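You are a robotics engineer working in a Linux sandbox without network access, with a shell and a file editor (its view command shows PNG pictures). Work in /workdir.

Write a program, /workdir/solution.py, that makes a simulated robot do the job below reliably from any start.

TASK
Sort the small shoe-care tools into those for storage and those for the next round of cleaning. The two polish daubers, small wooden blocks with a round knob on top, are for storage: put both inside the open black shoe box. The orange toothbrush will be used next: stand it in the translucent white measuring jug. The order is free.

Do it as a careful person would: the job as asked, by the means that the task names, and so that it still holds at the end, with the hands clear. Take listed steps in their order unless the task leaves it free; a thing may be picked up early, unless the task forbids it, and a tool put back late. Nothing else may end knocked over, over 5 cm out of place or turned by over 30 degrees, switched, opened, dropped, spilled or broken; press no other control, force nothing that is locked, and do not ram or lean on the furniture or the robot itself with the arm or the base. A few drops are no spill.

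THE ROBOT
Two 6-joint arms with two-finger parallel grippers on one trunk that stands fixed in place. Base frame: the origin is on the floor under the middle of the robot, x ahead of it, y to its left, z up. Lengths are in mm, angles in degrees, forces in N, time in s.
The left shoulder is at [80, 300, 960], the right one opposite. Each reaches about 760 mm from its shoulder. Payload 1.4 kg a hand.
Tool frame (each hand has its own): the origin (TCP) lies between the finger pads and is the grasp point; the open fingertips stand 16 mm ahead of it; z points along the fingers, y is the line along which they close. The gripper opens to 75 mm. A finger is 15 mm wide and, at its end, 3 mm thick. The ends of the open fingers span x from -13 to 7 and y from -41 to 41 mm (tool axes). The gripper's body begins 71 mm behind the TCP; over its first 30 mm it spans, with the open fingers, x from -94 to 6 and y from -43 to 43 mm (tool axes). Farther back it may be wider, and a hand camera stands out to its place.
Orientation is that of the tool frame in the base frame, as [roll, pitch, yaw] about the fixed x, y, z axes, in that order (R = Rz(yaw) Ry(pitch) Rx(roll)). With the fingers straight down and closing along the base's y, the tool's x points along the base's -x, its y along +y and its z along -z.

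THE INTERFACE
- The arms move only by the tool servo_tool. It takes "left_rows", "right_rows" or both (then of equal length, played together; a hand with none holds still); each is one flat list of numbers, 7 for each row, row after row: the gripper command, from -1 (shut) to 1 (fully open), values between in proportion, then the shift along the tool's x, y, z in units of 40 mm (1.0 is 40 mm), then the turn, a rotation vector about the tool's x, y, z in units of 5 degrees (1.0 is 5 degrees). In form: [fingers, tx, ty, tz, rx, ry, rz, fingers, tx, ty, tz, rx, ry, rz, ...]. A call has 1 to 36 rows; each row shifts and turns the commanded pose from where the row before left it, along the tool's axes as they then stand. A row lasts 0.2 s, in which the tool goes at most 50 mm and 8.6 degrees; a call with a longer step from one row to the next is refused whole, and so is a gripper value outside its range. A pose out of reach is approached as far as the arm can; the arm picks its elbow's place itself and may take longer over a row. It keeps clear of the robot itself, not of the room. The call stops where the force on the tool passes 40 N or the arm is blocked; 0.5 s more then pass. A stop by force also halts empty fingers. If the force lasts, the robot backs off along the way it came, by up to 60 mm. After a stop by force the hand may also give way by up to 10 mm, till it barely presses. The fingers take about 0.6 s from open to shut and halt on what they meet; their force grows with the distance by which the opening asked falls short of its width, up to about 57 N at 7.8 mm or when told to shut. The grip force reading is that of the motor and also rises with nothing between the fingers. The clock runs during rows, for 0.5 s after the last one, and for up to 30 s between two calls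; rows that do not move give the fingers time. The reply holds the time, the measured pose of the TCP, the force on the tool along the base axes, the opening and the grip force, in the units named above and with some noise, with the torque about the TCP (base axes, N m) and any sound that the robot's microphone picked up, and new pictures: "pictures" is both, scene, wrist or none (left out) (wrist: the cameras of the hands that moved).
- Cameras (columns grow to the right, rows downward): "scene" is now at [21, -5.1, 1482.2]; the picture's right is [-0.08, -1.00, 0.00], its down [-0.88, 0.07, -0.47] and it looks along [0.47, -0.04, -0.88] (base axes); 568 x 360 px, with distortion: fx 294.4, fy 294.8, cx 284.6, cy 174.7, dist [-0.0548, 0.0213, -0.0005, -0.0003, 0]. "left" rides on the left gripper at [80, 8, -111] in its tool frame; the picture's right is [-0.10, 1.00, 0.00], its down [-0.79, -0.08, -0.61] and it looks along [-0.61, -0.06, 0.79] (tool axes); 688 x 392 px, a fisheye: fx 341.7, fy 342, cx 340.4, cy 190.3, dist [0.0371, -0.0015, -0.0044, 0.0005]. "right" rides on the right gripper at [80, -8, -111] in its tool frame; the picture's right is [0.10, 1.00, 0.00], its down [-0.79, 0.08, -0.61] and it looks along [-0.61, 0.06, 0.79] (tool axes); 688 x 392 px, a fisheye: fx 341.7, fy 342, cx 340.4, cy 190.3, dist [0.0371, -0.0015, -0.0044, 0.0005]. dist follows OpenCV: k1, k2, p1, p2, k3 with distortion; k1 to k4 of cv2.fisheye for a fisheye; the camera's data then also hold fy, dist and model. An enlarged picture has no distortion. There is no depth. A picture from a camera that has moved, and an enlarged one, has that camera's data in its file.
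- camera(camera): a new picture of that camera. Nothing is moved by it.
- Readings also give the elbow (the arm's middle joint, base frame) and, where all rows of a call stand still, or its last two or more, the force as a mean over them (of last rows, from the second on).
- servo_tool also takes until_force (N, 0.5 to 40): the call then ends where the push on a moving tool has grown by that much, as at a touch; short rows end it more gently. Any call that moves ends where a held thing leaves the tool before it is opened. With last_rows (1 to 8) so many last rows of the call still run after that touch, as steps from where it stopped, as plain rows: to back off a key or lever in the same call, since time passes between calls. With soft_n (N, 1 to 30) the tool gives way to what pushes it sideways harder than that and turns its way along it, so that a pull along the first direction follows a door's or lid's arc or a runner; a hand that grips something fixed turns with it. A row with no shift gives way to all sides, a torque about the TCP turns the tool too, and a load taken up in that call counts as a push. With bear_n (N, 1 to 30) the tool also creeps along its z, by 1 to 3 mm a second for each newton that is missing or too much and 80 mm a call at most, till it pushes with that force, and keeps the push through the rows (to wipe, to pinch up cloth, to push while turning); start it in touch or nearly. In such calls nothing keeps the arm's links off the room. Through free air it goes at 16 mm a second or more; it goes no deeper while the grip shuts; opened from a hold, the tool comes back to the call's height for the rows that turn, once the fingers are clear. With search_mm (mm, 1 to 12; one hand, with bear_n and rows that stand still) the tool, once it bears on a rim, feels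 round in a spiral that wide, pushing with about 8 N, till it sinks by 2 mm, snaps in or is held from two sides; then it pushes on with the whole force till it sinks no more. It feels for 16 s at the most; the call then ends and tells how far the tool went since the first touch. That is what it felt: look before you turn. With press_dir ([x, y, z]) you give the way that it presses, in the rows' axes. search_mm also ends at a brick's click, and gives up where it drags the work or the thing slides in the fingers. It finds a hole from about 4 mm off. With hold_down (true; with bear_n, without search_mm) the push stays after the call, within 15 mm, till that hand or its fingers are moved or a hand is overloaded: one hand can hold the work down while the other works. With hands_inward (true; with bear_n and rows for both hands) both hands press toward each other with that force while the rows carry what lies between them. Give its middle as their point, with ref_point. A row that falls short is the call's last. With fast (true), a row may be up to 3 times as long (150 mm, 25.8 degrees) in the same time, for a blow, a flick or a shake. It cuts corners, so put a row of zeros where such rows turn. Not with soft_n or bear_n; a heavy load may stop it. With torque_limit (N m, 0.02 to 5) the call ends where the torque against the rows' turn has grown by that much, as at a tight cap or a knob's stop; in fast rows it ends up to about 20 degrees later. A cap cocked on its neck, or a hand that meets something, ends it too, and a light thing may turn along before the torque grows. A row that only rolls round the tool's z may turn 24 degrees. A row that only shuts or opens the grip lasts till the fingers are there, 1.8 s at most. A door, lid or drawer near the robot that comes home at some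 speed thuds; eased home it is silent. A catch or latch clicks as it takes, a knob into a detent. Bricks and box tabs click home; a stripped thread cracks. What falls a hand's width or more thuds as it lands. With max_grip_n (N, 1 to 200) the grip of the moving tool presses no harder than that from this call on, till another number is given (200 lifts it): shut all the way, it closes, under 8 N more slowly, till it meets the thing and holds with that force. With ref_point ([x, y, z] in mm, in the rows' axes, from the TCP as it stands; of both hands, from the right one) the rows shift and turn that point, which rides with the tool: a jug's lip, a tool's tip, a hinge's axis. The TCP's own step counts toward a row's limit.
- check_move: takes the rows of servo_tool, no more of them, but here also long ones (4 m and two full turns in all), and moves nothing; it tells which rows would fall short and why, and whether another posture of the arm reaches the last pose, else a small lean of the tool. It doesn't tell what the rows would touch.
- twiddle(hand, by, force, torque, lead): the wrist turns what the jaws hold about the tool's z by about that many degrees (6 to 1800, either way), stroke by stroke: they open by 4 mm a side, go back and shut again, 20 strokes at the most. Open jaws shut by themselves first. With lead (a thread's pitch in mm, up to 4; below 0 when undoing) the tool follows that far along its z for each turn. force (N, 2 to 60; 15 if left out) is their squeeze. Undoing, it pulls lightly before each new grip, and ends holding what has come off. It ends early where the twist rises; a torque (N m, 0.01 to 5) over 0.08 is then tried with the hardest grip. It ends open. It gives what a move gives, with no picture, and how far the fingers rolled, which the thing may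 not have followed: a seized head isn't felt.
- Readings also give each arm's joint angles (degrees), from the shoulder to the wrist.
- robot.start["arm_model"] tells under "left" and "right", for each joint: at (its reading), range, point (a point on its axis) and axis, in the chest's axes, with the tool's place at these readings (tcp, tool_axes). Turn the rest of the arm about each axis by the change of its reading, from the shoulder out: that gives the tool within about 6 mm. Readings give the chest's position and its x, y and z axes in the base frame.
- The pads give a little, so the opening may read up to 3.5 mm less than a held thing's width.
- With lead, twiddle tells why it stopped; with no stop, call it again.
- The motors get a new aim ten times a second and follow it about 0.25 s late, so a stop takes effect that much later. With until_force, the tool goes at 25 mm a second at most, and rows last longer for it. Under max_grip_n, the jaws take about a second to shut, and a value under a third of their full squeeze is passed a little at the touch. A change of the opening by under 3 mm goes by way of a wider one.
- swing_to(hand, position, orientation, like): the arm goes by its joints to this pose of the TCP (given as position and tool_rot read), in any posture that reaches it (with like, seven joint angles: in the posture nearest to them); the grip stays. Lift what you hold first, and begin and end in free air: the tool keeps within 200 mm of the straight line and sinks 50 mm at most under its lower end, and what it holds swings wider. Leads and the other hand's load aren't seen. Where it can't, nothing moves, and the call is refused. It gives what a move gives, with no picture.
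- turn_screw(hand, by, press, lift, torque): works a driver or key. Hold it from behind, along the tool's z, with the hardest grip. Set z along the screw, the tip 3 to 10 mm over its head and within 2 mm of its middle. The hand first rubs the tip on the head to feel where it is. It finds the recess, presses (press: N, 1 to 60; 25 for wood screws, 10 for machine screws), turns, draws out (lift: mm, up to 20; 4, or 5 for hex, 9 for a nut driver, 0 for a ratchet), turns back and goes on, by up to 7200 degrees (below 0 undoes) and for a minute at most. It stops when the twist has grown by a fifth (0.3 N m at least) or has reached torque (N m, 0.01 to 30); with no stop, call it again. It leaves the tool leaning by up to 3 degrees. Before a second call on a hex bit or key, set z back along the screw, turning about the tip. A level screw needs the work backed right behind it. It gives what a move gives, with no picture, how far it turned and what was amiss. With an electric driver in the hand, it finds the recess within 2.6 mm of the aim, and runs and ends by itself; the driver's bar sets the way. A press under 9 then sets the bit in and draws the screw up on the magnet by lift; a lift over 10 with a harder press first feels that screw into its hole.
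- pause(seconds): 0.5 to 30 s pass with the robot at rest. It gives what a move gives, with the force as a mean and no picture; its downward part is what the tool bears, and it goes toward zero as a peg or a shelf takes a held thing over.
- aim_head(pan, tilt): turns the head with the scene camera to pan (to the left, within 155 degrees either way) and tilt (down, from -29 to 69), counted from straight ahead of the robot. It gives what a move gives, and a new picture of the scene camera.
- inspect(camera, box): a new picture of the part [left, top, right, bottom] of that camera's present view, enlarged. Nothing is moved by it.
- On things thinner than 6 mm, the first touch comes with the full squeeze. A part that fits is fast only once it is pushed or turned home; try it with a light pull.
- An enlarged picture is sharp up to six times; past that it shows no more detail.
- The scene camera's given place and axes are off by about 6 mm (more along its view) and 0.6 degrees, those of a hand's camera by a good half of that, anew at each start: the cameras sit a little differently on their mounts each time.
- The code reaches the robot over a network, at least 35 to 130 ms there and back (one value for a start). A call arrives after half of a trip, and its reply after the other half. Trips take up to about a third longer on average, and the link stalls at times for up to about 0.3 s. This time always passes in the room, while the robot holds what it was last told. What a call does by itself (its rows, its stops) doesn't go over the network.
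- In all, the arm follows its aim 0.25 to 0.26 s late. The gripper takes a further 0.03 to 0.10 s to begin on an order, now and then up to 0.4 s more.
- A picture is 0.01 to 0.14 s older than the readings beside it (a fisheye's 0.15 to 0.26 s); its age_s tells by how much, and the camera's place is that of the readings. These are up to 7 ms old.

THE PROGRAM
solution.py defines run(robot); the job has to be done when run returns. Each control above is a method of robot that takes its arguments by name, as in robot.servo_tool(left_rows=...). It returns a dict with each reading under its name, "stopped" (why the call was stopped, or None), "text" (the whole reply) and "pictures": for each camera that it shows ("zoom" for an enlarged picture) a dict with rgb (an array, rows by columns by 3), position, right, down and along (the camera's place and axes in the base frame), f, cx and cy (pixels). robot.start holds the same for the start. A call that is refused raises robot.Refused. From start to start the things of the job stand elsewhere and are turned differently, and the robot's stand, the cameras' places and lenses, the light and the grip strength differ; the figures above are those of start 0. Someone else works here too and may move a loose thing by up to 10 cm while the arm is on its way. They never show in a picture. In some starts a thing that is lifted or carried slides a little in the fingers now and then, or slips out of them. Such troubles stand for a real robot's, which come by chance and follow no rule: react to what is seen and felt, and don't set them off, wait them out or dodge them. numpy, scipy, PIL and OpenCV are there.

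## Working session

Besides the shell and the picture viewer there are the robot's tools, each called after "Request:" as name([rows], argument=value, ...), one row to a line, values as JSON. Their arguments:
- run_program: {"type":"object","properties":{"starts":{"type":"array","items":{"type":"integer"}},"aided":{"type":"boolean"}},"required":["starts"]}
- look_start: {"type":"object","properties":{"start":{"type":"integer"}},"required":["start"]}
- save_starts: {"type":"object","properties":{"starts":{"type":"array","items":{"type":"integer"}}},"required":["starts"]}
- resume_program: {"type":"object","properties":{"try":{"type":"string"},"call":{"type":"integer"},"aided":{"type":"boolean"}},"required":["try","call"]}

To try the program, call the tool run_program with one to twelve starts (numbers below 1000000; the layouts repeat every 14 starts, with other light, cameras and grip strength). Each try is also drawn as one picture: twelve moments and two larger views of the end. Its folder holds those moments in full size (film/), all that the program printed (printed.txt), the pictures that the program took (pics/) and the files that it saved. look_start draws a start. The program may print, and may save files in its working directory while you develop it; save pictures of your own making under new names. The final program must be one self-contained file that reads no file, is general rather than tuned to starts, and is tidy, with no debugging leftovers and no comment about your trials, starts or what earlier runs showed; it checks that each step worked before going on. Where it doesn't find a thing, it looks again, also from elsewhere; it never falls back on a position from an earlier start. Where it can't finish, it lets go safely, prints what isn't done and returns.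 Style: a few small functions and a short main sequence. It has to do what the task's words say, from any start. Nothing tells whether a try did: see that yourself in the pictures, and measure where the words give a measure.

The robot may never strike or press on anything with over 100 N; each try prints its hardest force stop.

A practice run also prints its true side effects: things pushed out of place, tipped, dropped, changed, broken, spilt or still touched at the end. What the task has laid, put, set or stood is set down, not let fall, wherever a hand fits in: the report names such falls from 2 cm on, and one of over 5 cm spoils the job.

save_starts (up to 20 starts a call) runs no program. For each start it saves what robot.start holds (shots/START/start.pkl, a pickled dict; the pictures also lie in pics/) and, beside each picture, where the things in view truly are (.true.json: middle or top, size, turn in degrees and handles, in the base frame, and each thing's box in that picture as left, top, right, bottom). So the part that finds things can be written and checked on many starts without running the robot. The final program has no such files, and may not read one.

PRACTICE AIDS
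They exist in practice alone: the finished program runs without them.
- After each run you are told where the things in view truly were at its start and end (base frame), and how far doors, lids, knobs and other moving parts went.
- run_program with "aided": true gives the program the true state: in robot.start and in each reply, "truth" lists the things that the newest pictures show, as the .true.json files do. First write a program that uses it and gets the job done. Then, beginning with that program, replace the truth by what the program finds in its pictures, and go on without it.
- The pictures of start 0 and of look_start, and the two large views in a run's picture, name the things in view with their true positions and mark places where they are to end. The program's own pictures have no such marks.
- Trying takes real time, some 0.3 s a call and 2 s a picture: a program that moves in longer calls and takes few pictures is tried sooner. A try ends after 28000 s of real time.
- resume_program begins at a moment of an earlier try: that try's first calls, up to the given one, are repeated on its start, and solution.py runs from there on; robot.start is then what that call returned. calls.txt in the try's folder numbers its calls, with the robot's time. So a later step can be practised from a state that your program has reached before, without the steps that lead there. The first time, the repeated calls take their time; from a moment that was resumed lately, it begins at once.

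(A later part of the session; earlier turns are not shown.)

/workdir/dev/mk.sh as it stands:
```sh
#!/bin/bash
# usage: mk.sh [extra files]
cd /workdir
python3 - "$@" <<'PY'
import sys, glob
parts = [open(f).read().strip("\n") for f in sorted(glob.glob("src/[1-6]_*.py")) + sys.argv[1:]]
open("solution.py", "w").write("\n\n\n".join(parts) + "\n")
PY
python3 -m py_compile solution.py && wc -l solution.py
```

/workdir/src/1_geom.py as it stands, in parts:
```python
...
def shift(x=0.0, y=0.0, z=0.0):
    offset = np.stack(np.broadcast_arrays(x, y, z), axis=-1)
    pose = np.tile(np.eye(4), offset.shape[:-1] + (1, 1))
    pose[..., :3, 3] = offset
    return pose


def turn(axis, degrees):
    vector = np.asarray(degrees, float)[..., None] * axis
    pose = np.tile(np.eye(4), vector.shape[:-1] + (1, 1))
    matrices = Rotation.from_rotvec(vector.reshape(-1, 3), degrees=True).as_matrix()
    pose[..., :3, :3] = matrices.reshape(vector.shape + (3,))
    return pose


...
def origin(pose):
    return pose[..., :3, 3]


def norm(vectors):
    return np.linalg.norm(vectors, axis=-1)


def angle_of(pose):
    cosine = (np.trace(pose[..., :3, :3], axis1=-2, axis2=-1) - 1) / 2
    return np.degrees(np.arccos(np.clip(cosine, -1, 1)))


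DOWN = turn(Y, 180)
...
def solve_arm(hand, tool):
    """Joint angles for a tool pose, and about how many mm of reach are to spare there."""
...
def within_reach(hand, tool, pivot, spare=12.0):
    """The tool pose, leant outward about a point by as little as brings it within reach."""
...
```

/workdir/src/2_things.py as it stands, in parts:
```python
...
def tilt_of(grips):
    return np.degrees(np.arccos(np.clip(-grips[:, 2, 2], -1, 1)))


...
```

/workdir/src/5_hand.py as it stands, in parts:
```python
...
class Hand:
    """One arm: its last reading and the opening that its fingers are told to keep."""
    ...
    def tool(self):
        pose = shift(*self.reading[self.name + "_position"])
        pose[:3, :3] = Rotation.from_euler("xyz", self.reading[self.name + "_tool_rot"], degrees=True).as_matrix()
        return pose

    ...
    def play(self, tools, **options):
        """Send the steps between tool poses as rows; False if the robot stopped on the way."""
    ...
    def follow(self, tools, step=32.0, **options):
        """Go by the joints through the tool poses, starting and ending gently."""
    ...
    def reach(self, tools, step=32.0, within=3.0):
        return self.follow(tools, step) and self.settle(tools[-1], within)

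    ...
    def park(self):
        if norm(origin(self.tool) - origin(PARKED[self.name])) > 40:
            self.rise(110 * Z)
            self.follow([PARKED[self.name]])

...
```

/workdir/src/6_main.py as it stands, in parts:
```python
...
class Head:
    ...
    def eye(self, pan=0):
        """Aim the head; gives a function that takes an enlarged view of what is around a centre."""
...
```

View /workdir/runs/034_start193/film.png

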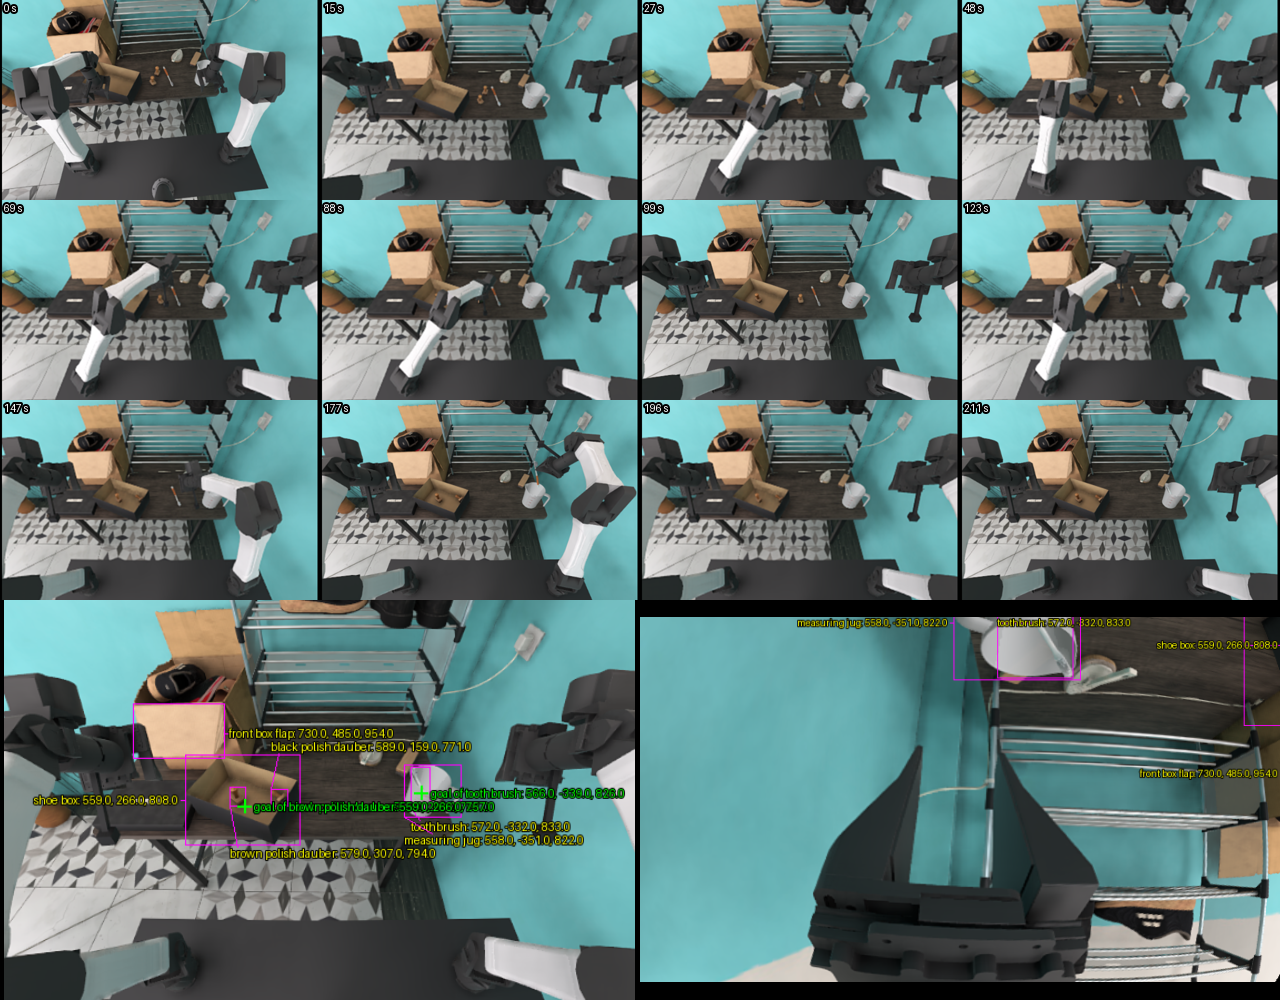

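```bash
cd /workdir && python3 - <<'E'
import glob,re,os,collections
st=collections.OrderedDict()
for f in sorted(glob.glob('runs/*/trace.txt')):
    b=os.path.basename(os.path.dirname(f)); n=b.split('_')[0]
    cur=None; d=st.setdefault(n,dict(runs=0,dau=0,dslip=[],too=0,tslip=[],wide=[]))
    d['runs']+=1
    for l in open(f):
        m=re.match(r' M (\w) (\w+)',l)
        if m: cur=m.group(2)[:3]
        if 'take True' in l and cur in('dau','too'): d[cur]+=1
        if 'left the tool' in l and cur: d[cur[0]+'slip'].append(b.split('start')[1])
        m=re.match(r'\s+take False gap ([\d.]+)',l)
        if m and cur=='dau': d['wide'].append((b.split('start')[1],m.group(1)))
for n,d in st.items():
    if d['runs']>=6: print(n,d)
E
grep -n "shift(z=69), turn" dev/src_v3/2_things.py; for n in 028 029 030 031 032 033 034; do f=$(ls runs/${n}_*/solution.py | head -1); echo $n $(grep "shift(z=69), turn" $f); done
```

```text
008 {'runs': 12, 'dau': 0, 'dslip': [], 'too': 0, 'tslip': [], 'wide': []}
010 {'runs': 12, 'dau': 24, 'dslip': [], 'too': 19, 'tslip': ['105'], 'wide': [('104', '61.6'), ('106', '58.0')]}
013 {'runs': 12, 'dau': 27, 'dslip': [], 'too': 18, 'tslip': [], 'wide': []}
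014 {'runs': 12, 'dau': 26, 'dslip': [], 'too': 18, 'tslip': [], 'wide': []}
015 {'runs': 12, 'dau': 27, 'dslip': [], 'too': 20, 'tslip': ['143', '143', '145'], 'wide': []}
016 {'runs': 6, 'dau': 18, 'dslip': [], 'too': 17, 'tslip': ['6', '6'], 'wide': [('0', '56.0'), ('1', '57.3'), ('4', '56.2'), ('4', '48.1'), ('4', '48.1'), ('9', '56.5'), ('9', '56.5')]}
017 {'runs': 6, 'dau': 13, 'dslip': [], 'too': 8, 'tslip': [], 'wide': []}
025 {'runs': 12, 'dau': 24, 'dslip': [], 'too': 17, 'tslip': ['174', '185'], 'wide': []}
032 {'runs': 12, 'dau': 25, 'dslip': ['1042', '1117'], 'too': 21, 'tslip': ['1116', '1117'], 'wide': []}
034 {'runs': 12, 'dau': 27, 'dslip': ['193', '196'], 'too': 21, 'tslip': ['196'], 'wide': [('190', '70.5'), ('192', '51.0'), ('193', '32.5')]}
101:    grips = combos(shift(z=69), turn(Y, -np.arange(0, 73, 3)), DOWN, shift(6, 0, 3))
028
029
030
031
032 grips = combos(shift(z=69), turn(Y, -np.arange(0, 73, 3)), DOWN, shift(6, 0, 3))
033 grips = combos(shift(z=69), turn(Y, -np.arange(0, 73, 3)), DOWN, shift(6, 0, 3))
034 grips = combos(shift(z=69), turn(Y, -np.arange(0, 73, 3)), DOWN, shift(10, 0, 4))ls: cannot access 'runs/028_*/solution.py': No such file or directory
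ls: cannot access 'runs/029_*/solution.py': No such file or directory
ls: cannot access 'runs/030_*/solution.py': No such file or directory
ls: cannot access 'runs/031_*/solution.py': No such file or directory
```

```bash
cd /workdir && sed -n 1,32p runs/034_start196/calls.txt | cut -c1-110; echo; sed -n 58,74p runs/034_start193/calls.txt | cut -c1-110; grep -B14 -A3 "left the tool" runs/032_start1117/trace.txt | cut -c1-150 | head -60; ls dev
```

```text
1 2.2 s servo_tool
2 4.7 s servo_tool
3 6.9 s servo_tool
4 9.3 s servo_tool
5 10.6 s aim_head
6 10.7 s inspect
7 13.1 s inspect
8 14.6 s inspect
9 15.7 s inspect
10 22.1 s servo_tool
11 24.2 s servo_tool
12 24.3 s camera
13 26.3 s servo_tool
14 27.3 s servo_tool
15 29.1 s servo_tool
16 30.2 s servo_tool
17 31.4 s servo_tool
18 32.4 s servo_tool
19 35.6 s servo_tool
20 39.2 s servo_tool
21 40.3 s servo_tool
22 41.5 s aim_head
23 41.6 s inspect
24 43.7 s servo_tool
25 44.8 s servo_tool
26 46.8 s servo_tool
27 49.4 s servo_tool
28 50.5 s aim_head
29 50.7 s inspect
30 53.1 s inspect
31 54.8 s inspect
32 59.4 s servo_tool

58 112.7 s servo_tool
59 113.7 s servo_tool
60 113.8 s camera
61 115.7 s servo_tool
62 116.7 s servo_tool
63 118.6 s servo_tool
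64 119.8 s servo_tool
65 120.8 s servo_tool
66 123.5 s servo_tool
67 127.9 s servo_tool
68 129.1 s servo_tool
69 130.1 s servo_tool
70 132.3 s servo_tool
71 136.6 s servo_tool
72 137.7 s aim_head
73 137.9 s inspect
74 140.4 s inspect
   l 2   t 25.4 at [609, -10, 837] gap 70.0 F [6, -4, -3] want [611, -10, 843] sp 47 
   l 2   t 26.4 at [610, -10, 838] gap 70.0 F [4, -2, -1] want [611, -10, 843] sp 47 
  sight [6, -25, 10] 0.94
   l 5   t 28.8 at [623, -32, 862] gap 70.0 F [-6, 6, 2] want [621, -33, 846] sp 44 
   l 3   t 29.9 at [623, -34, 852] gap 70.0 F [-7, 8, 1] want [622, -33, 850] sp 44 
   l 2   t 30.9 at [622, -33, 847] gap 70.0 F [-5, 4, 1] want [622, -34, 848] sp 44 
  sight [0, 0, 0] 0.80
   l 2   t 32.8 at [622, -34, 846] gap 70.0 F [5, -2, 0] want [621, -33, 846] sp 44 
   l 6   t 34.5 at [661, -37, 824] gap 70.0 F [-10, 6, 2] want [662, -35, 823] sp 13 
   l 1   t 35.7 at [662, -38, 823] gap 22.2 F [-7, 5, 2] 
   l 2   t 36.7 at [662, -38, 824] gap 22.2 F [0, 0, 1] 
   l 10   t 39.3 at [654, -28, 967] gap 22.2 F [-2, 1, -3] want [653, -30, 992] sp 18 
  lift True aside [0, 0, 26]
  take True gap 22.2
   l 13  STOP 13 (left hand): the held thing left the tool; the commanded pose is now the t 42.8 at [587, 302, 964] gap 0.0 F [-4, 2, -1] want [585, 3
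  bring False gap 0.0
   l 1   t 44.4 at [587, 302, 964] gap 69.8 F [0, -1, 0] 
   l 2   t 45.3 at [587, 302, 964] gap 69.8 F [1, 0, 0] 
--
   r 2   t 166.0 at [577, -40, 800] gap 36.0 F [-4, -4, 2] want [578, -41, 802] sp 90 
  sight [-12, -4, 6] 0.81
   r 3   t 169.1 at [562, -44, 793] gap 36.0 F [6, 1, -2] want [566, -43, 809] sp 101 
   r 3   t 170.3 at [566, -42, 808] gap 36.0 F [7, 3, -2] want [565, -43, 805] sp 102 
   r 5   t 171.8 at [598, -26, 804] gap 36.0 F [-11, -6, 2] want [595, -29, 789] sp 70 
   r 3   t 173.0 at [596, -28, 793] gap 36.0 F [-7, -2, 2] want [596, -28, 793] sp 69 
   r 2   t 174.0 at [596, -28, 792] gap 36.0 F [0, 0, 1] want [596, -28, 790] sp 70 
   r 2   t 175.0 at [596, -28, 792] gap 36.0 F [0, 1, 2] want [595, -28, 790] sp 70 
   r 20 bear  t 179.5 at [597, -27, 772] gap 36.0 F [-5, -3, 7] 
   r 1   t 180.5 at [598, -26, 772] gap 16.0 F [-5, -2, 6] 
   r 2   t 181.5 at [598, -26, 772] gap 16.0 F [-6, -2, 6] 
   r 20 bear  t 186.1 at [598, -25, 771] gap 16.0 F [-7, -4, 8] 
   r 1   t 187.0 at [600, -25, 772] gap 6.8 F [-4, -2, 6] 
   r 2   t 188.0 at [600, -25, 772] gap 6.8 F [-4, -2, 6] 
   r 10  STOP 10 (right hand): the held thing left the tool; the commanded pose is now th t 190.8 at [592, -30, 905] gap 0.0 F [3, 2, 1] want [595, -2
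  lift False aside [0, 0, 26]
  take False gap 0.0
   r 1   t 191.7 at [592, -30, 905] gap 36.0 F [3, 1, 0] 
3_see_v1.py
base.py
build.sh
d1.py
decode.py
decode2.py
e2.py
e3.py
e4.py
force.py
force2.py
g.py
grid.py
grips.py
j.py
kin.py
m.py
m0.png
m12.png
m6.png
mc.py
mc2.py
mk.sh
models.py
mont.py
o.py
o2.py
opt.py
probe.py
r1.py
seen.pkl
show.py
slides.py
src_v2
src_v3
stub.py
t1.py
t10.py
t11.py
t12.py
t13.py
t14.py
t15.py
t16.py
t17.py
t18.py
t19.py
t2.py
t20.py
t21.py
t22.py
t23.py
t24.py
t3.py
t4.py
t5.py
t6.py
t7.py
t8.py
t9.py
tl.py
tp.py
tr.py
trace.py
v.png
v1.png
v1.py
vis.py
ws.py
```

```bash
cd /workdir && cat > dev/peek.py <<'E'
def run(robot):
    hand = Hand(robot, "left")
    r = robot.camera(camera="left")
    k = origin(hand.tool @ shift(-8, 0, -3))
    print("gap", hand.gap, "tool", np.round(origin(hand.tool)), "tilt", tilt_of(hand.tool[None]))
    for t in r.get("truth", []):
        print(str(t)[:200])
    robot.inspect(camera="left", box=[230, 130, 470, 392])
E
dev/mk.sh dev/peek.py
```

```text
1186 solution.py
```

Request:
resume_program(try="034_start193", call=66)

```text
start 193: the program ran to its end; ended at 124 s after 2 calls; force stops 0; side effects: black dauber is still touched; picture: runs/035_start193/film.png
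truly, at the start (base frame, mm): black polish dauber middle [566.0, 12.0, 790.0], turned -155.0 degrees; shoe box middle [557.0, 267.0, 808.0], turned 67.0 degrees; brown polish dauber middle [649.0, -25.0, 790.0], turned -19.0 degrees; toothbrush middle [628.0, -101.0, 758.0], turned -166.0 degrees; measuring jug middle [558.0, -351.0, 822.0], turned -123.0 degrees; box lid middle [560.0, 620.0, 768.0], turned -90.0 degrees; front box flap middle [730.0, 485.0, 954.0], turned to 0.1 degrees (shut -245.0, open 0.0); wooden shoe brush middle [765.0, -335.0, 767.0], turned -32.0 degrees; scrubber handle middle [761.0, -171.0, 803.0], turned to 14.9 degrees (shut 0.0, open 80.0); white scrubber middle [828.0, -205.0, 778.0], turned -27.0 degrees
truly, at the end (base frame, mm): black polish dauber middle [571.0, 12.0, 942.0], turned -166.0 degrees; shoe box middle [557.0, 267.0, 808.0], turned 67.0 degrees; brown polish dauber middle [578.0, 308.0, 794.0], turned 49.0 degrees; toothbrush middle [628.0, -101.0, 758.0], turned -166.0 degrees; measuring jug middle [558.0, -351.0, 822.0], turned -123.0 degrees; scrubber handle middle [761.0, -171.0, 803.0], turned to 14.9 degrees (shut 0.0, open 80.0); white scrubber middle [828.0, -205.0, 778.0], turned -27.0 degrees; scrubber pad middle [821.0, -201.0, 759.0]; cream charging lead middle [895.0, -252.0, 850.0]; charging lead plug middle [845.0, 281.0, 753.0], turned 165.0 degrees; wooden shoe brush middle [765.0, -335.0, 767.0], turned -32.0 degrees
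truly, parts that move: front box flap turns from -245 (shut) to 0 (open) degrees: 0.1 at the start, 0.1 to 0.1 on the way, 0.1 at the end; scrubber handle turns from 0 (shut) to 80 (open) degrees: 14.9 at the start, 14.9 to 14.9 on the way, 14.9 at the end; right box flap turns from -255 (shut) to 0 (open) degrees: 0.1 at the start, 0.1 to 0.1 on the way, 0.1 at the end
gap 23.6 tool [565.   8. 964.] tilt [45.64391773]
```

Request:
resume_program(try="034_start196", call=19)

```text
start 196: the program ran to its end; ended at 36 s after 2 calls; force stops 0; side effects: black dauber is still touched; picture: runs/036_start196/film.png
truly, at the start (base frame, mm): black polish dauber middle [464.0, -1.0, 790.0], turned -83.0 degrees; shoe box middle [584.0, 243.0, 808.0], turned -79.0 degrees; brown polish dauber middle [686.0, 21.0, 790.0], turned 33.0 degrees; toothbrush middle [518.0, -98.0, 758.0], turned 29.0 degrees; measuring jug middle [553.0, -283.0, 822.0], turned 172.0 degrees; box lid middle [560.0, 620.0, 768.0], turned -90.0 degrees; front box flap middle [730.0, 485.0, 954.0], turned to 0.1 degrees (shut -245.0, open 0.0); wooden shoe brush middle [765.0, -335.0, 767.0], turned -32.0 degrees; scrubber handle middle [761.0, -171.0, 803.0], turned to 14.9 degrees (shut 0.0, open 80.0)
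truly, at the end (base frame, mm): black polish dauber middle [507.0, 31.0, 940.0], turned -84.0 degrees; shoe box middle [584.0, 243.0, 808.0], turned -79.0 degrees; brown polish dauber middle [686.0, 21.0, 790.0], turned 33.0 degrees; toothbrush middle [518.0, -98.0, 758.0], turned 29.0 degrees; measuring jug middle [553.0, -283.0, 822.0], turned 172.0 degrees; scrubber handle middle [761.0, -171.0, 803.0], turned to 14.9 degrees (shut 0.0, open 80.0); white scrubber middle [828.0, -205.0, 778.0], turned -27.0 degrees; scrubber pad middle [821.0, -201.0, 759.0]
truly, parts that move: front box flap turns from -245 (shut) to 0 (open) degrees: 0.1 at the start, 0.1 to 0.1 on the way, 0.1 at the end; scrubber handle turns from 0 (shut) to 80 (open) degrees: 14.9 at the start, 14.9 to 14.9 on the way, 14.9 at the end
gap 24.1 tool [505.  40. 963.] tilt [22.93900305]
```

Request:
resume_program(try="034_start196", call=20)

```text
start 196: the program ran to its end; ended at 39 s after 2 calls; force stops 0; side effects: black dauber is still touched; picture: runs/037_start196/film.png
truly, at the start (base frame, mm): black polish dauber middle [464.0, -1.0, 790.0], turned -83.0 degrees; shoe box middle [584.0, 243.0, 808.0], turned -79.0 degrees; brown polish dauber middle [686.0, 21.0, 790.0], turned 33.0 degrees; toothbrush middle [518.0, -98.0, 758.0], turned 29.0 degrees; measuring jug middle [553.0, -283.0, 822.0], turned 172.0 degrees; box lid middle [560.0, 620.0, 768.0], turned -90.0 degrees; front box flap middle [730.0, 485.0, 954.0], turned to 0.1 degrees (shut -245.0, open 0.0); wooden shoe brush middle [765.0, -335.0, 767.0], turned -32.0 degrees; scrubber handle middle [761.0, -171.0, 803.0], turned to 14.9 degrees (shut 0.0, open 80.0)
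truly, at the end (base frame, mm): black polish dauber middle [576.0, 216.0, 943.0], turned -3.0 degrees; shoe box middle [584.0, 243.0, 808.0], turned -79.0 degrees; brown polish dauber middle [686.0, 21.0, 790.0], turned 33.0 degrees; toothbrush middle [518.0, -98.0, 758.0], turned 29.0 degrees; measuring jug middle [553.0, -283.0, 822.0], turned 172.0 degrees; front box flap middle [730.0, 485.0, 954.0], turned to 0.1 degrees (shut -245.0, open 0.0); charging lead plug middle [845.0, 281.0, 753.0], turned 165.0 degrees; right box flap middle [944.0, 296.0, 955.0], turned to 0.1 degrees (shut -255.0, open 0.0); box lid middle [560.0, 620.0, 768.0], turned -90.0 degrees
truly, parts that move: front box flap turns from -245 (shut) to 0 (open) degrees: 0.1 at the start, 0.1 to 0.1 on the way, 0.1 at the end; scrubber handle turns from 0 (shut) to 80 (open) degrees: 14.9 at the start, 14.9 to 14.9 on the way, 14.9 at the end; right box flap turns from -255 (shut) to 0 (open) degrees: 0.1 at the start, 0.1 to 0.1 on the way, 0.1 at the end
gap 24.1 tool [567. 219. 962.] tilt [23.75305908]
```

```bash
cd /workdir && python3 - <<'E'
from PIL import Image; import glob
ims=[]
for r in ('035_start193','036_start196','037_start196'):
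    fs=sorted(glob.glob(f'runs/{r}/pics/*zoom*.png')); print(fs)
    im=Image.open(fs[-1]).convert('RGB'); ims.append(im.resize((int(im.width*420/im.height),420)))
W=sum(i.width for i in ims); o=Image.new('RGB',(W,420)); x=0
for i in ims: o.paste(i,(x,0)); x+=i.width
o.save('dev/v.png')
E
```

```text
['runs/035_start193/pics/087_zoom.png']
['runs/036_start196/pics/027_zoom.png']
['runs/037_start196/pics/030_zoom.png']
```

View /workdir/dev/v.png

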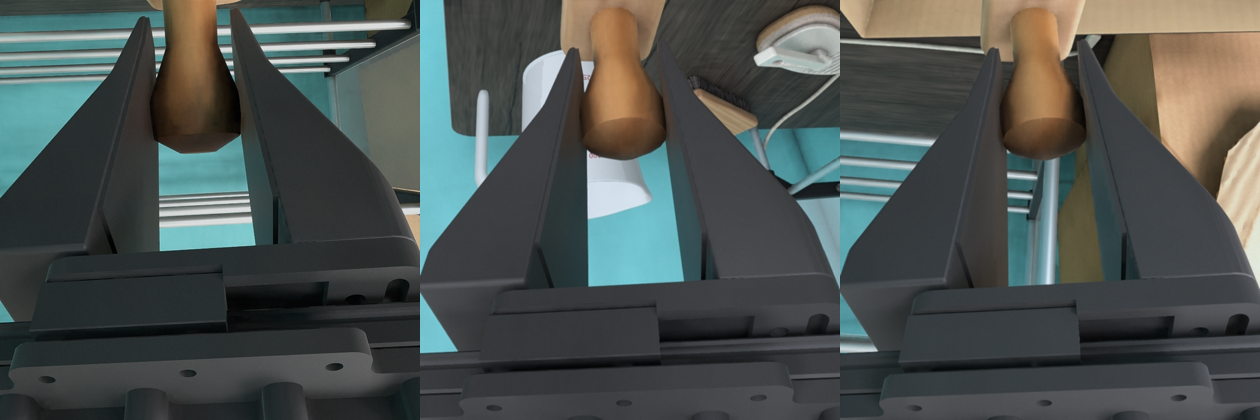

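```bash
cd /workdir && grep -B16 -A4 "take False gap 70.5" runs/034_start190/trace.txt | cut -c1-190; echo; grep -B16 -A20 "take False gap 51.0" runs/034_start192/trace.txt | cut -c1-190
```

```text
 M l dau -> box Q23 tilt 57 aslant 0.0
   l 18   t 72.3 at [626, 22, 953] gap 70.5 F [-6, 4, 0] want [625, 19, 947] sp 27 
   l 7   t 74.2 at [627, 16, 844] gap 70.5 F [1, 0, 3] want [625, 19, 838] sp 52 
   l 2   t 75.2 at [624, 19, 836] gap 70.5 F [-8, 5, 0] want [626, 18, 840] sp 51 
  sight [6, -1, 16] 0.81
   l 3   t 77.4 at [638, 14, 850] gap 70.5 F [-1, 0, 1] want [638, 18, 850] sp 40 
   l 2   t 78.3 at [638, 18, 848] gap 70.5 F [2, -3, 0] want [638, 17, 850] sp 39 
  sight [0, 1, 1] 0.80
   l 2   t 80.3 at [637, 20, 845] gap 70.5 F [3, -4, 0] want [638, 19, 851] sp 40 
   l 2   t 81.2 at [636, 20, 842] gap 70.5 F [11, -8, -2] want [638, 20, 849] sp 41 
   l 2   t 82.2 at [636, 21, 843] gap 70.5 F [2, -2, -2] want [637, 20, 848] sp 41 
   l 2   t 83.2 at [636, 21, 848] gap 70.5 F [-1, 1, -2] want [637, 20, 849] sp 41 
   l 6   t 85.1 at [680, 21, 848] gap 70.5 F [-16, 8, 1] want [677, 24, 826] sp 13 
   l 3   t 86.3 at [678, 22, 831] gap 70.5 F [-9, 5, 1] want [678, 23, 831] sp 11 
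   l 2   t 87.2 at [675, 25, 821] gap 70.5 F [4, -4, 0] want [677, 23, 827] sp 12 
   l 2   t 88.2 at [675, 26, 814] gap 70.5 F [8, -5, -1] want [676, 24, 825] sp 13 
  take False gap 70.5
  lower False dz -37 gap 70.5
   l 1   t 89.1 at [674, 26, 813] gap 75.0 F [8, -4, -2] 
   l 2   t 90.1 at [674, 26, 813] gap 75.0 F [8, -6, -1] 
   l 10   t 92.6 at [676, 27, 958] gap 75.0 F [0, 1, -2] want [674, 26, 958] sp 19 

 M l dau -> box Q10 tilt 66 aslant 0.0
   l 17   t 284.1 at [658, 107, 948] gap 51.0 F [-13, 9, -2] want [656, 102, 939] sp 19 
   l 2   t 285.1 at [657, 105, 941] gap 51.0 F [-8, 6, -1] want [656, 103, 942] sp 19 
   l 7   t 287.1 at [657, 102, 837] gap 51.0 F [-7, 4, 2] want [656, 102, 831] sp 18 
   l 2   t 288.1 at [654, 103, 825] gap 51.0 F [4, -4, 0] want [656, 102, 832] sp 18 
   l 2   t 289.0 at [654, 102, 821] gap 51.0 F [1, -1, -1] want [655, 102, 829] sp 19 
   l 2   t 290.1 at [656, 102, 828] gap 51.0 F [12, -8, -3] want [655, 102, 828] sp 19 
  sight [6, -2, 12] 0.81
   l 5   t 292.6 at [664, 102, 832] gap 51.0 F [13, -9, -3] want [665, 105, 837] sp 29 
   l 2   t 293.5 at [665, 104, 835] gap 51.0 F [6, -5, -1] want [665, 104, 836] sp 29 
  sight [-2, 2, 3] 0.69
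   l 2   t 295.4 at [664, 106, 841] gap 51.0 F [4, -3, -2] want [663, 107, 840] sp 32 
   l 6   t 297.2 at [701, 134, 844] gap 51.0 F [-8, 4, 1] want [699, 133, 825] sp 16 
   l 3   t 298.4 at [700, 134, 830] gap 51.0 F [-5, 2, 0] want [700, 133, 830] sp 16 
   l 2   t 299.4 at [698, 134, 818] gap 51.0 F [4, -3, -1] want [699, 133, 826] sp 16 
   l 2   t 300.3 at [696, 135, 812] gap 51.0 F [2, -1, -2] want [699, 133, 823] sp 17 
  take False gap 51.0
  lower False dz -38 gap 51.0
   l 1   t 301.3 at [696, 135, 812] gap 66.0 F [0, 0, -2] 
   l 2   t 302.3 at [696, 135, 812] gap 66.0 F [0, -1, -1] 
   l 10   t 304.9 at [697, 134, 953] gap 66.0 F [3, -2, -2] want [696, 135, 957] sp 17 
   l 17   t 308.9 at [369, 380, 1127] gap 66.0 F [4, 0, 4] want [370, 380, 1120] sp 80 
survey sho[559, 332]/88:0.76 mea[635, -77]/5:0.81 dau[695, 133]/-9:0.90 inbox dau[563, 422]/135:0.72 injug 1 edge 442.0 offset [8, 2, 0]
 M l dau -> box Q4 tilt 66 aslant 0.0
   l 17   t 320.0 at [650, 102, 942] gap 51.0 F [-12, 9, -1] want [656, 102, 939] sp 19 
   l 7   t 321.9 at [657, 101, 836] gap 51.0 F [2, -2, 1] want [656, 102, 831] sp 18 
   l 2   t 322.9 at [655, 102, 828] gap 51.0 F [-12, 8, 2] want [656, 102, 832] sp 17 
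  sight [6, 1, 11] 0.78
   l 3   t 325.0 at [662, 110, 816] gap 51.0 F [7, -4, -3] want [666, 108, 837] sp 22 
   l 3   t 326.2 at [667, 108, 836] gap 51.0 F [13, -8, -3] want [665, 108, 831] sp 23 
  sight [0, -1, 5] 0.74
   l 2   t 328.2 at [666, 108, 842] gap 51.0 F [2, -2, -3] want [666, 107, 841] sp 21 
   l 6   t 330.0 at [703, 131, 838] gap 51.0 F [-13, 5, 1] want [701, 133, 824] sp 6 
   l 3   t 331.4 at [703, 132, 831] gap 51.0 F [-15, 5, 2] want [702, 133, 828] sp 6 
   l 2   t 332.4 at [698, 134, 809] gap 51.0 F [9, -6, -3] want [702, 133, 826] sp 6 
   l 3   t 333.6 at [701, 134, 822] gap 51.0 F [7, -3, -2] want [700, 134, 821] sp 7 
   l 1   t 335.1 at [701, 135, 820] gap 23.4 F [11, -6, 0] 
```

```bash
cd /workdir && python3 - <<'E'
import glob,re,numpy as np
# sequences of consecutive moves ending right before a finger call (grip pose) for standing daubers
rows=[]
for f in sorted(glob.glob('runs/0[1-3]*/trace.txt')):
    L=open(f).read().split('\n'); cur=None; seq=None
    for l in L:
        m=re.match(r' M (\w) (\w+) .*tilt (\d+)',l)
        if m: cur=m.group(2); tilt=int(m.group(3)); seq=None; continue
        if 'sight' in l: seq=[]; continue
        if seq is None: continue
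        m=re.match(r'\s+\w (\d+)\s+t ([\d.]+) at \[(.*?)\].*want \[(.*?)\] sp (-?\d+)',l)
        if m: seq.append((int(m.group(1)),np.array(eval(m.group(3))),np.array(eval(m.group(4))),int(m.group(5))))
        else:
            if cur=='dau' and seq:
                idx=[i for i,s in enumerate(seq) if s[0]>=5 ]
                if idx:
                    s=seq[idx[-1]:]; goal=s[0][2]
                    rows.append((f.split('/')[1],tilt,s[0][3],[(a[1]-goal) for a in s]))
            seq=None
print(len(rows))
for k in range(1,5):
    r=[x for x in rows if len(x[3])==k]
    e=np.array([np.linalg.norm(x[3][-1]) for x in r])
    print(k,len(r),np.round(np.percentile(e,[50,90,100]),1))
for x in rows:
    if len(x[3])==4 and np.linalg.norm(x[3][-1])>4.5: print(x[0],x[1],x[2],[v.tolist() for v in x[3]])
E
```

```text
192
1 68 [2.  2.4 3.3]
2 63 [2.  2.9 3.5]
3 35 [2.  2.9 3.6]
4 26 [ 4.6 10.7 13.5]
013_start118 33 14 [[-1, -5, 2], [-1, 2, -7], [-2, 2, -9], [-1, 1, -7]]
013_start120 45 15 [[3, -4, 19], [0, -1, 4], [-2, 0, -10], [0, 1, -10]]
014_start133 66 18 [[4, 2, 23], [1, 2, 9], [-2, 1, -4], [-2, -1, -7]]
014_start137 57 14 [[2, -4, 21], [1, -2, 10], [-3, 1, -6], [-1, 1, -6]]
015_start146 54 14 [[5, 1, 20], [1, 2, 4], [-2, 1, -8], [-2, 0, -7]]
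016_start0 66 9 [[1, -2, 3], [-1, 1, -8], [-1, 1, -5], [-1, 0, -5]]
020_start162 45 16 [[2, -4, 22], [-1, -1, 5], [-1, 0, -3], [-3, 1, -11]]
025_start179 57 9 [[3, -2, 7], [-1, 2, -7], [-3, 2, -11], [-2, 3, -7]]
032_start1058 54 8 [[-4, -3, -5], [1, -2, -4], [-2, 1, -11], [-2, 2, -7]]
034_start190 57 13 [[3, -3, 22], [1, -2, 5], [-2, 1, -5], [-2, 2, -12]]
034_start192 66 16 [[2, 1, 19], [1, 1, 5], [-1, 1, -7], [-3, 2, -13]]
034_start193 36 28 [[-2, 2, -4], [3, -2, -3], [-1, 0, -5], [-1, -1, -7]]
034_start194 36 17 [[1, -4, 1], [-2, -2, -5], [-2, 1, -6], [-2, 1, -7]]
```

```bash
cd /workdir && grep -n " 85.1 s" runs/034_start190/calls.txt; cat > dev/peek.py <<'E'
def run(robot):
    hand = Hand(robot, "left"); hand.opening = 70.5
    print(np.round(origin(hand.tool),1), hand.reading["left_joint angles"] if "left_joint angles" in hand.reading else list(hand.reading))
    for _ in range(4):
        hand.play(np.array([np.eye(4)] * 3))
        print("still", hand.reading["time_s"], np.round(origin(hand.tool),1), hand.reading.get("left_joint angles"))
    for _ in range(5):
        hand.follow([shift(z=-2) @ hand.tool], step=10)
        print("down2", hand.reading["time_s"], np.round(origin(hand.tool),1), hand.reading.get("left_joint angles"))
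E
dev/mk.sh dev/peek.py
```

```text
47:47 85.1 s servo_tool
1187 solution.py
```

Request:
resume_program(try="034_start190", call=47)

```text
start 190: the program ran to its end; ended at 94 s after 9 calls; force stops 0; side effects: none; picture: runs/038_start190/film.png
truly, at the start (base frame, mm): black polish dauber middle [644.0, -36.0, 790.0], turned 156.0 degrees; shoe box middle [512.0, 261.0, 808.0], turned -91.0 degrees; brown polish dauber middle [664.0, 31.0, 790.0], turned 67.0 degrees; toothbrush middle [512.0, -102.0, 758.0], turned 26.0 degrees; measuring jug middle [518.0, -357.0, 822.0], turned -43.0 degrees; box lid middle [560.0, 620.0, 768.0], turned -90.0 degrees; front box flap middle [730.0, 485.0, 954.0], turned to 0.1 degrees (shut -245.0, open 0.0); wooden shoe brush middle [765.0, -335.0, 767.0], turned -32.0 degrees; scrubber handle middle [761.0, -171.0, 803.0], turned to 14.9 degrees (shut 0.0, open 80.0)
truly, at the end (base frame, mm): black polish dauber middle [521.0, 302.0, 794.0], turned -121.0 degrees; shoe box middle [512.0, 261.0, 808.0], turned -91.0 degrees; brown polish dauber middle [664.0, 31.0, 790.0], turned 67.0 degrees; toothbrush middle [512.0, -102.0, 758.0], turned 26.0 degrees; measuring jug middle [518.0, -357.0, 822.0], turned -43.0 degrees; scrubber handle middle [761.0, -171.0, 803.0], turned to 14.9 degrees (shut 0.0, open 80.0); white scrubber middle [828.0, -205.0, 778.0], turned -27.0 degrees; scrubber pad middle [821.0, -201.0, 759.0]; cream charging lead middle [895.0, -252.0, 850.0]; wooden shoe brush middle [765.0, -335.0, 767.0], turned -32.0 degrees; right box flap middle [944.0, 296.0, 955.0], turned to 0.1 degrees (shut -255.0, open 0.0); tan sandal middle [909.0, 373.0, 971.0], turned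 -19.0 degrees
truly, parts that move: front box flap turns from -245 (shut) to 0 (open) degrees: 0.1 at the start, 0.1 to 0.1 on the way, 0.1 at the end; scrubber handle turns from 0 (shut) to 80 (open) degrees: 14.9 at the start, 14.9 to 14.9 on the way, 14.9 at the end; right box flap turns from -255 (shut) to 0 (open) degrees: 0.1 at the start, 0.1 to 0.1 on the way, 0.1 at the end
[679.8  20.6 847.8] [30.1, 70.7, 0.0, 40.2, 16.0, 120.0, 22.6]
still 86.1 [680.   20.5 847.5] [30.1, 70.9, 0.0, 39.9, 16.1, 120.0, 22.6]
still 87.0 [680.1  20.5 847.5] [30.0, 70.9, 0.0, 39.9, 16.1, 120.0, 22.6]
still 88.0 [680.1  20.6 847.5] [30.0, 70.9, 0.0, 39.8, 16.1, 120.0, 22.6]
still 88.9 [680.2  20.6 847.5] [30.0, 70.9, 0.0, 39.8, 16.1, 120.0, 22.6]
down2 89.9 [680.6  20.4 845.9] [30.0, 71.4, 0.0, 39.2, 16.4, 120.0, 22.6]
down2 90.8 [680.3  18.6 845.1] [30.2, 71.5, 0.0, 39.2, 16.1, 120.1, 22.6]
down2 91.8 [680.   20.7 840.5] [30.1, 71.7, 0.0, 39.7, 15.8, 120.0, 22.6]
down2 92.7 [680.1  20.6 839.9] [30.0, 71.7, 0.0, 39.9, 15.5, 120.0, 22.6]
down2 93.7 [679.5  20.9 837.5] [30.0, 71.8, 0.0, 40.2, 15.2, 120.0, 22.6]
```

```bash
cd /workdir && grep -n " 297.2 s" runs/034_start192/calls.txt; grep -n " 77.8 s" runs/034_start193/calls.txt; cat > dev/peek.py <<'E'
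def run(robot):
    hand = Hand(robot, "left"); hand.opening = hand.gap
    # same step as the approach: 47 mm along z of the commanded pose; here aim at the reading plus a given miss
    t = robot.start["time_s"]
    want = {85: (677, 24, 826), 297: (699, 133, 825), 77: (559, 4, 808)}[int(t)]
    tool = hand.tool.copy(); tool[:3, 3] = want
    for _ in range(6):
        miss = origin(tool) - origin(hand.tool)
        print(np.round(-miss), end=" ")
        goal = shift(*.75 * miss) @ hand.tool
        hand.follow([goal], step=10)
E
dev/mk.sh dev/peek.py
```

```text
147:147 297.2 s servo_tool
41:41 77.8 s servo_tool
1189 solution.py
```

Request:
resume_program(try="034_start190", call=47)

```text
start 190: the program ran to its end; ended at 91 s after 6 calls; force stops 0; side effects: none; picture: runs/039_start190/film.png
truly, at the start (base frame, mm): black polish dauber middle [644.0, -36.0, 790.0], turned 156.0 degrees; shoe box middle [512.0, 261.0, 808.0], turned -91.0 degrees; brown polish dauber middle [664.0, 31.0, 790.0], turned 67.0 degrees; toothbrush middle [512.0, -102.0, 758.0], turned 26.0 degrees; measuring jug middle [518.0, -357.0, 822.0], turned -43.0 degrees; box lid middle [560.0, 620.0, 768.0], turned -90.0 degrees; front box flap middle [730.0, 485.0, 954.0], turned to 0.1 degrees (shut -245.0, open 0.0); wooden shoe brush middle [765.0, -335.0, 767.0], turned -32.0 degrees; scrubber handle middle [761.0, -171.0, 803.0], turned to 14.9 degrees (shut 0.0, open 80.0)
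truly, at the end (base frame, mm): shoe box middle [512.0, 261.0, 808.0], turned -91.0 degrees; brown polish dauber middle [664.0, 31.0, 790.0], turned 67.0 degrees; toothbrush middle [512.0, -102.0, 758.0], turned 26.0 degrees; measuring jug middle [518.0, -357.0, 822.0], turned -43.0 degrees; scrubber handle middle [761.0, -171.0, 803.0], turned to 14.9 degrees (shut 0.0, open 80.0); white scrubber middle [828.0, -205.0, 778.0], turned -27.0 degrees; scrubber pad middle [821.0, -201.0, 759.0]; charging lead plug middle [845.0, 281.0, 753.0], turned 165.0 degrees; cream charging lead middle [895.0, -252.0, 850.0]; wooden shoe brush middle [765.0, -335.0, 767.0], turned -32.0 degrees; right box flap middle [944.0, 296.0, 955.0], turned to 0.1 degrees (shut -255.0, open 0.0); tan sandal middle [909.0, 373.0, 971.0], turned -19.0 degrees
truly, parts that move: front box flap turns from -245 (shut) to 0 (open) degrees: 0.1 at the start, 0.1 to 0.1 on the way, 0.1 at the end; scrubber handle turns from 0 (shut) to 80 (open) degrees: 14.9 at the start, 14.9 to 14.9 on the way, 14.9 at the end; right box flap turns from -255 (shut) to 0 (open) degrees: 0.1 at the start, 0.1 to 0.1 on the way, 0.1 at the end
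[ 3. -3. 22.] [-2. -0. -2.] [-1.  1. -2.] [ 1. -1.  5.] [ 2. -1.  5.] [ 0. -0. -2.]
```

Request:
resume_program(try="034_start192", call=147)

```text
start 192: the program ran to its end; ended at 303 s after 6 calls; force stops 0; side effects: none; picture: runs/040_start192/film.png
truly, at the start (base frame, mm): black polish dauber middle [579.0, 125.0, 790.0], turned -84.0 degrees; shoe box middle [560.0, 340.0, 808.0], turned -90.0 degrees; brown polish dauber middle [701.0, 137.0, 790.0], turned -11.0 degrees; toothbrush middle [561.0, 41.0, 758.0], turned -1.0 degrees; measuring jug middle [640.0, -79.0, 822.0], turned 3.0 degrees; wooden shoe brush middle [765.0, -235.0, 767.0], turned -32.0 degrees; scrubber handle middle [761.0, -71.0, 803.0], turned to 14.9 degrees (shut 0.0, open 80.0); front box flap middle [730.0, 585.0, 954.0], turned to 0.1 degrees (shut -245.0, open 0.0)
truly, at the end (base frame, mm): black polish dauber middle [557.0, 424.0, 794.0], turned -57.0 degrees; shoe box middle [560.0, 340.0, 808.0], turned -90.0 degrees; brown polish dauber middle [701.0, 137.0, 790.0], turned -11.0 degrees; toothbrush middle [636.0, -67.0, 840.0], turned 49.0 degrees; measuring jug middle [640.0, -79.0, 822.0], turned 3.0 degrees; scrubber handle middle [761.0, -71.0, 803.0], turned to 14.9 degrees (shut 0.0, open 80.0); white scrubber middle [828.0, -105.0, 778.0], turned -27.0 degrees; scrubber pad middle [821.0, -101.0, 759.0]; cream charging lead middle [895.0, -152.0, 850.0]; right box flap middle [944.0, 396.0, 955.0], turned to 0.1 degrees (shut -255.0, open 0.0); wooden shoe brush middle [765.0, -235.0, 767.0], turned -32.0 degrees; tan sandal middle [909.0, 473.0, 971.0], turned -19.0 degrees
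truly, parts that move: scrubber handle turns from 0 (shut) to 80 (open) degrees: 14.9 at the start, 14.9 to 14.9 on the way, 14.9 at the end; front box flap turns from -245 (shut) to 0 (open) degrees: 0.1 at the start, 0.1 to 0.1 on the way, 0.1 at the end; right box flap turns from -255 (shut) to 0 (open) degrees: 0.1 at the start, 0.1 to 0.1 on the way, 0.1 at the end
[ 2.  0. 20.] [1. 1. 6.] [1. 0. 3.] [0. 0. 0.] [0. 0. 0.] [-1.  1. -5.]
```

Request:
resume_program(try="034_start193", call=41)

```text
start 193: the program ran to its end; ended at 84 s after 6 calls; force stops 0; side effects: none; picture: runs/041_start193/film.png
truly, at the start (base frame, mm): black polish dauber middle [566.0, 12.0, 790.0], turned -155.0 degrees; shoe box middle [557.0, 267.0, 808.0], turned 67.0 degrees; brown polish dauber middle [649.0, -25.0, 790.0], turned -19.0 degrees; toothbrush middle [628.0, -101.0, 758.0], turned -166.0 degrees; measuring jug middle [558.0, -351.0, 822.0], turned -123.0 degrees; box lid middle [560.0, 620.0, 768.0], turned -90.0 degrees; front box flap middle [730.0, 485.0, 954.0], turned to 0.1 degrees (shut -245.0, open 0.0); wooden shoe brush middle [765.0, -335.0, 767.0], turned -32.0 degrees; scrubber handle middle [761.0, -171.0, 803.0], turned to 14.9 degrees (shut 0.0, open 80.0); white scrubber middle [828.0, -205.0, 778.0], turned -27.0 degrees
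truly, at the end (base frame, mm): black polish dauber middle [566.0, 12.0, 790.0], turned -155.0 degrees; shoe box middle [557.0, 267.0, 808.0], turned 67.0 degrees; brown polish dauber middle [578.0, 308.0, 794.0], turned 49.0 degrees; toothbrush middle [628.0, -101.0, 758.0], turned -166.0 degrees; measuring jug middle [558.0, -351.0, 822.0], turned -123.0 degrees; scrubber handle middle [761.0, -171.0, 803.0], turned to 14.9 degrees (shut 0.0, open 80.0); white scrubber middle [828.0, -205.0, 778.0], turned -27.0 degrees; scrubber pad middle [821.0, -201.0, 759.0]; wooden shoe brush middle [765.0, -335.0, 767.0], turned -32.0 degrees; cream charging lead middle [895.0, -252.0, 850.0]
truly, parts that move: front box flap turns from -245 (shut) to 0 (open) degrees: 0.1 at the start, 0.1 to 0.1 on the way, 0.1 at the end; scrubber handle turns from 0 (shut) to 80 (open) degrees: 14.9 at the start, 14.9 to 14.9 on the way, 14.9 at the end; right box flap turns from -255 (shut) to 0 (open) degrees: 0.1 at the start, 0.1 to 0.1 on the way, 0.1 at the end
[-2.  2. -4.] [ 3. -1. -1.] [ 3. -1. -1.] [-3.  2. -9.] [-2.  1. -4.] [ 1. -0.  4.]
```

```bash
cd /workdir && cat > dev/peek.py <<'E'
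def run(robot):
    rng = np.random.default_rng(3)
    hand = Hand(robot, "left"); other = Hand(robot, "right"); hand.park(); other.park()
    res = {v: [] for v in ("full", "pos", "pos.6")}
    n = 0
    while n < 14:
        p = np.array([rng.uniform(450, 700), rng.uniform(-60, 140), 930.])
        az = np.degrees(np.arctan2(p[1] - 300, p[0] - 60)) + rng.uniform(-25, 25)
        tool = shift(*p) @ turn(Z, az) @ turn(Y, -rng.uniform(10, 70)) @ DOWN
        sp = solve_arm("left", tool)[1]
        if not 8 < sp < 45: continue
        n += 1
        for v in res:
            back = tool @ shift(z=-47)
            hand.follow([within_reach("left", shift(z=60) @ back, origin(back))]); hand.reach([back], step=20, within=4)
            hand.follow([tool], step=10)
            seq = []
            for _ in range(5):
                miss = origin(tool) - origin(hand.tool); seq.append(-miss)
                if norm(miss) < 3 or len(seq) == 5: break
                hand.follow([shift(*(-.25 * miss)) @ tool if v == "full" else shift(*(.75 if v == "pos" else .6) * miss) @ hand.tool], step=10)
            seq = np.array(seq)
            res[v].append((len(seq) - 1, norm(seq[-1]), seq[1:, 2].min(initial=0), angle_of(np.linalg.inv(tool) @ hand.tool)))
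    for v, r in res.items():
        r = np.array(r); print(v, "its", r[:, 0].astype(int).tolist(), "miss", np.round(r[:, 1]).tolist(), "low", np.round(r[:, 2]).tolist(), "ang", np.round(r[:, 3].mean(), 1), np.round(r[:, 3].max(), 1))
E
dev/mk.sh dev/peek.py
```

```text
1203 solution.py
```

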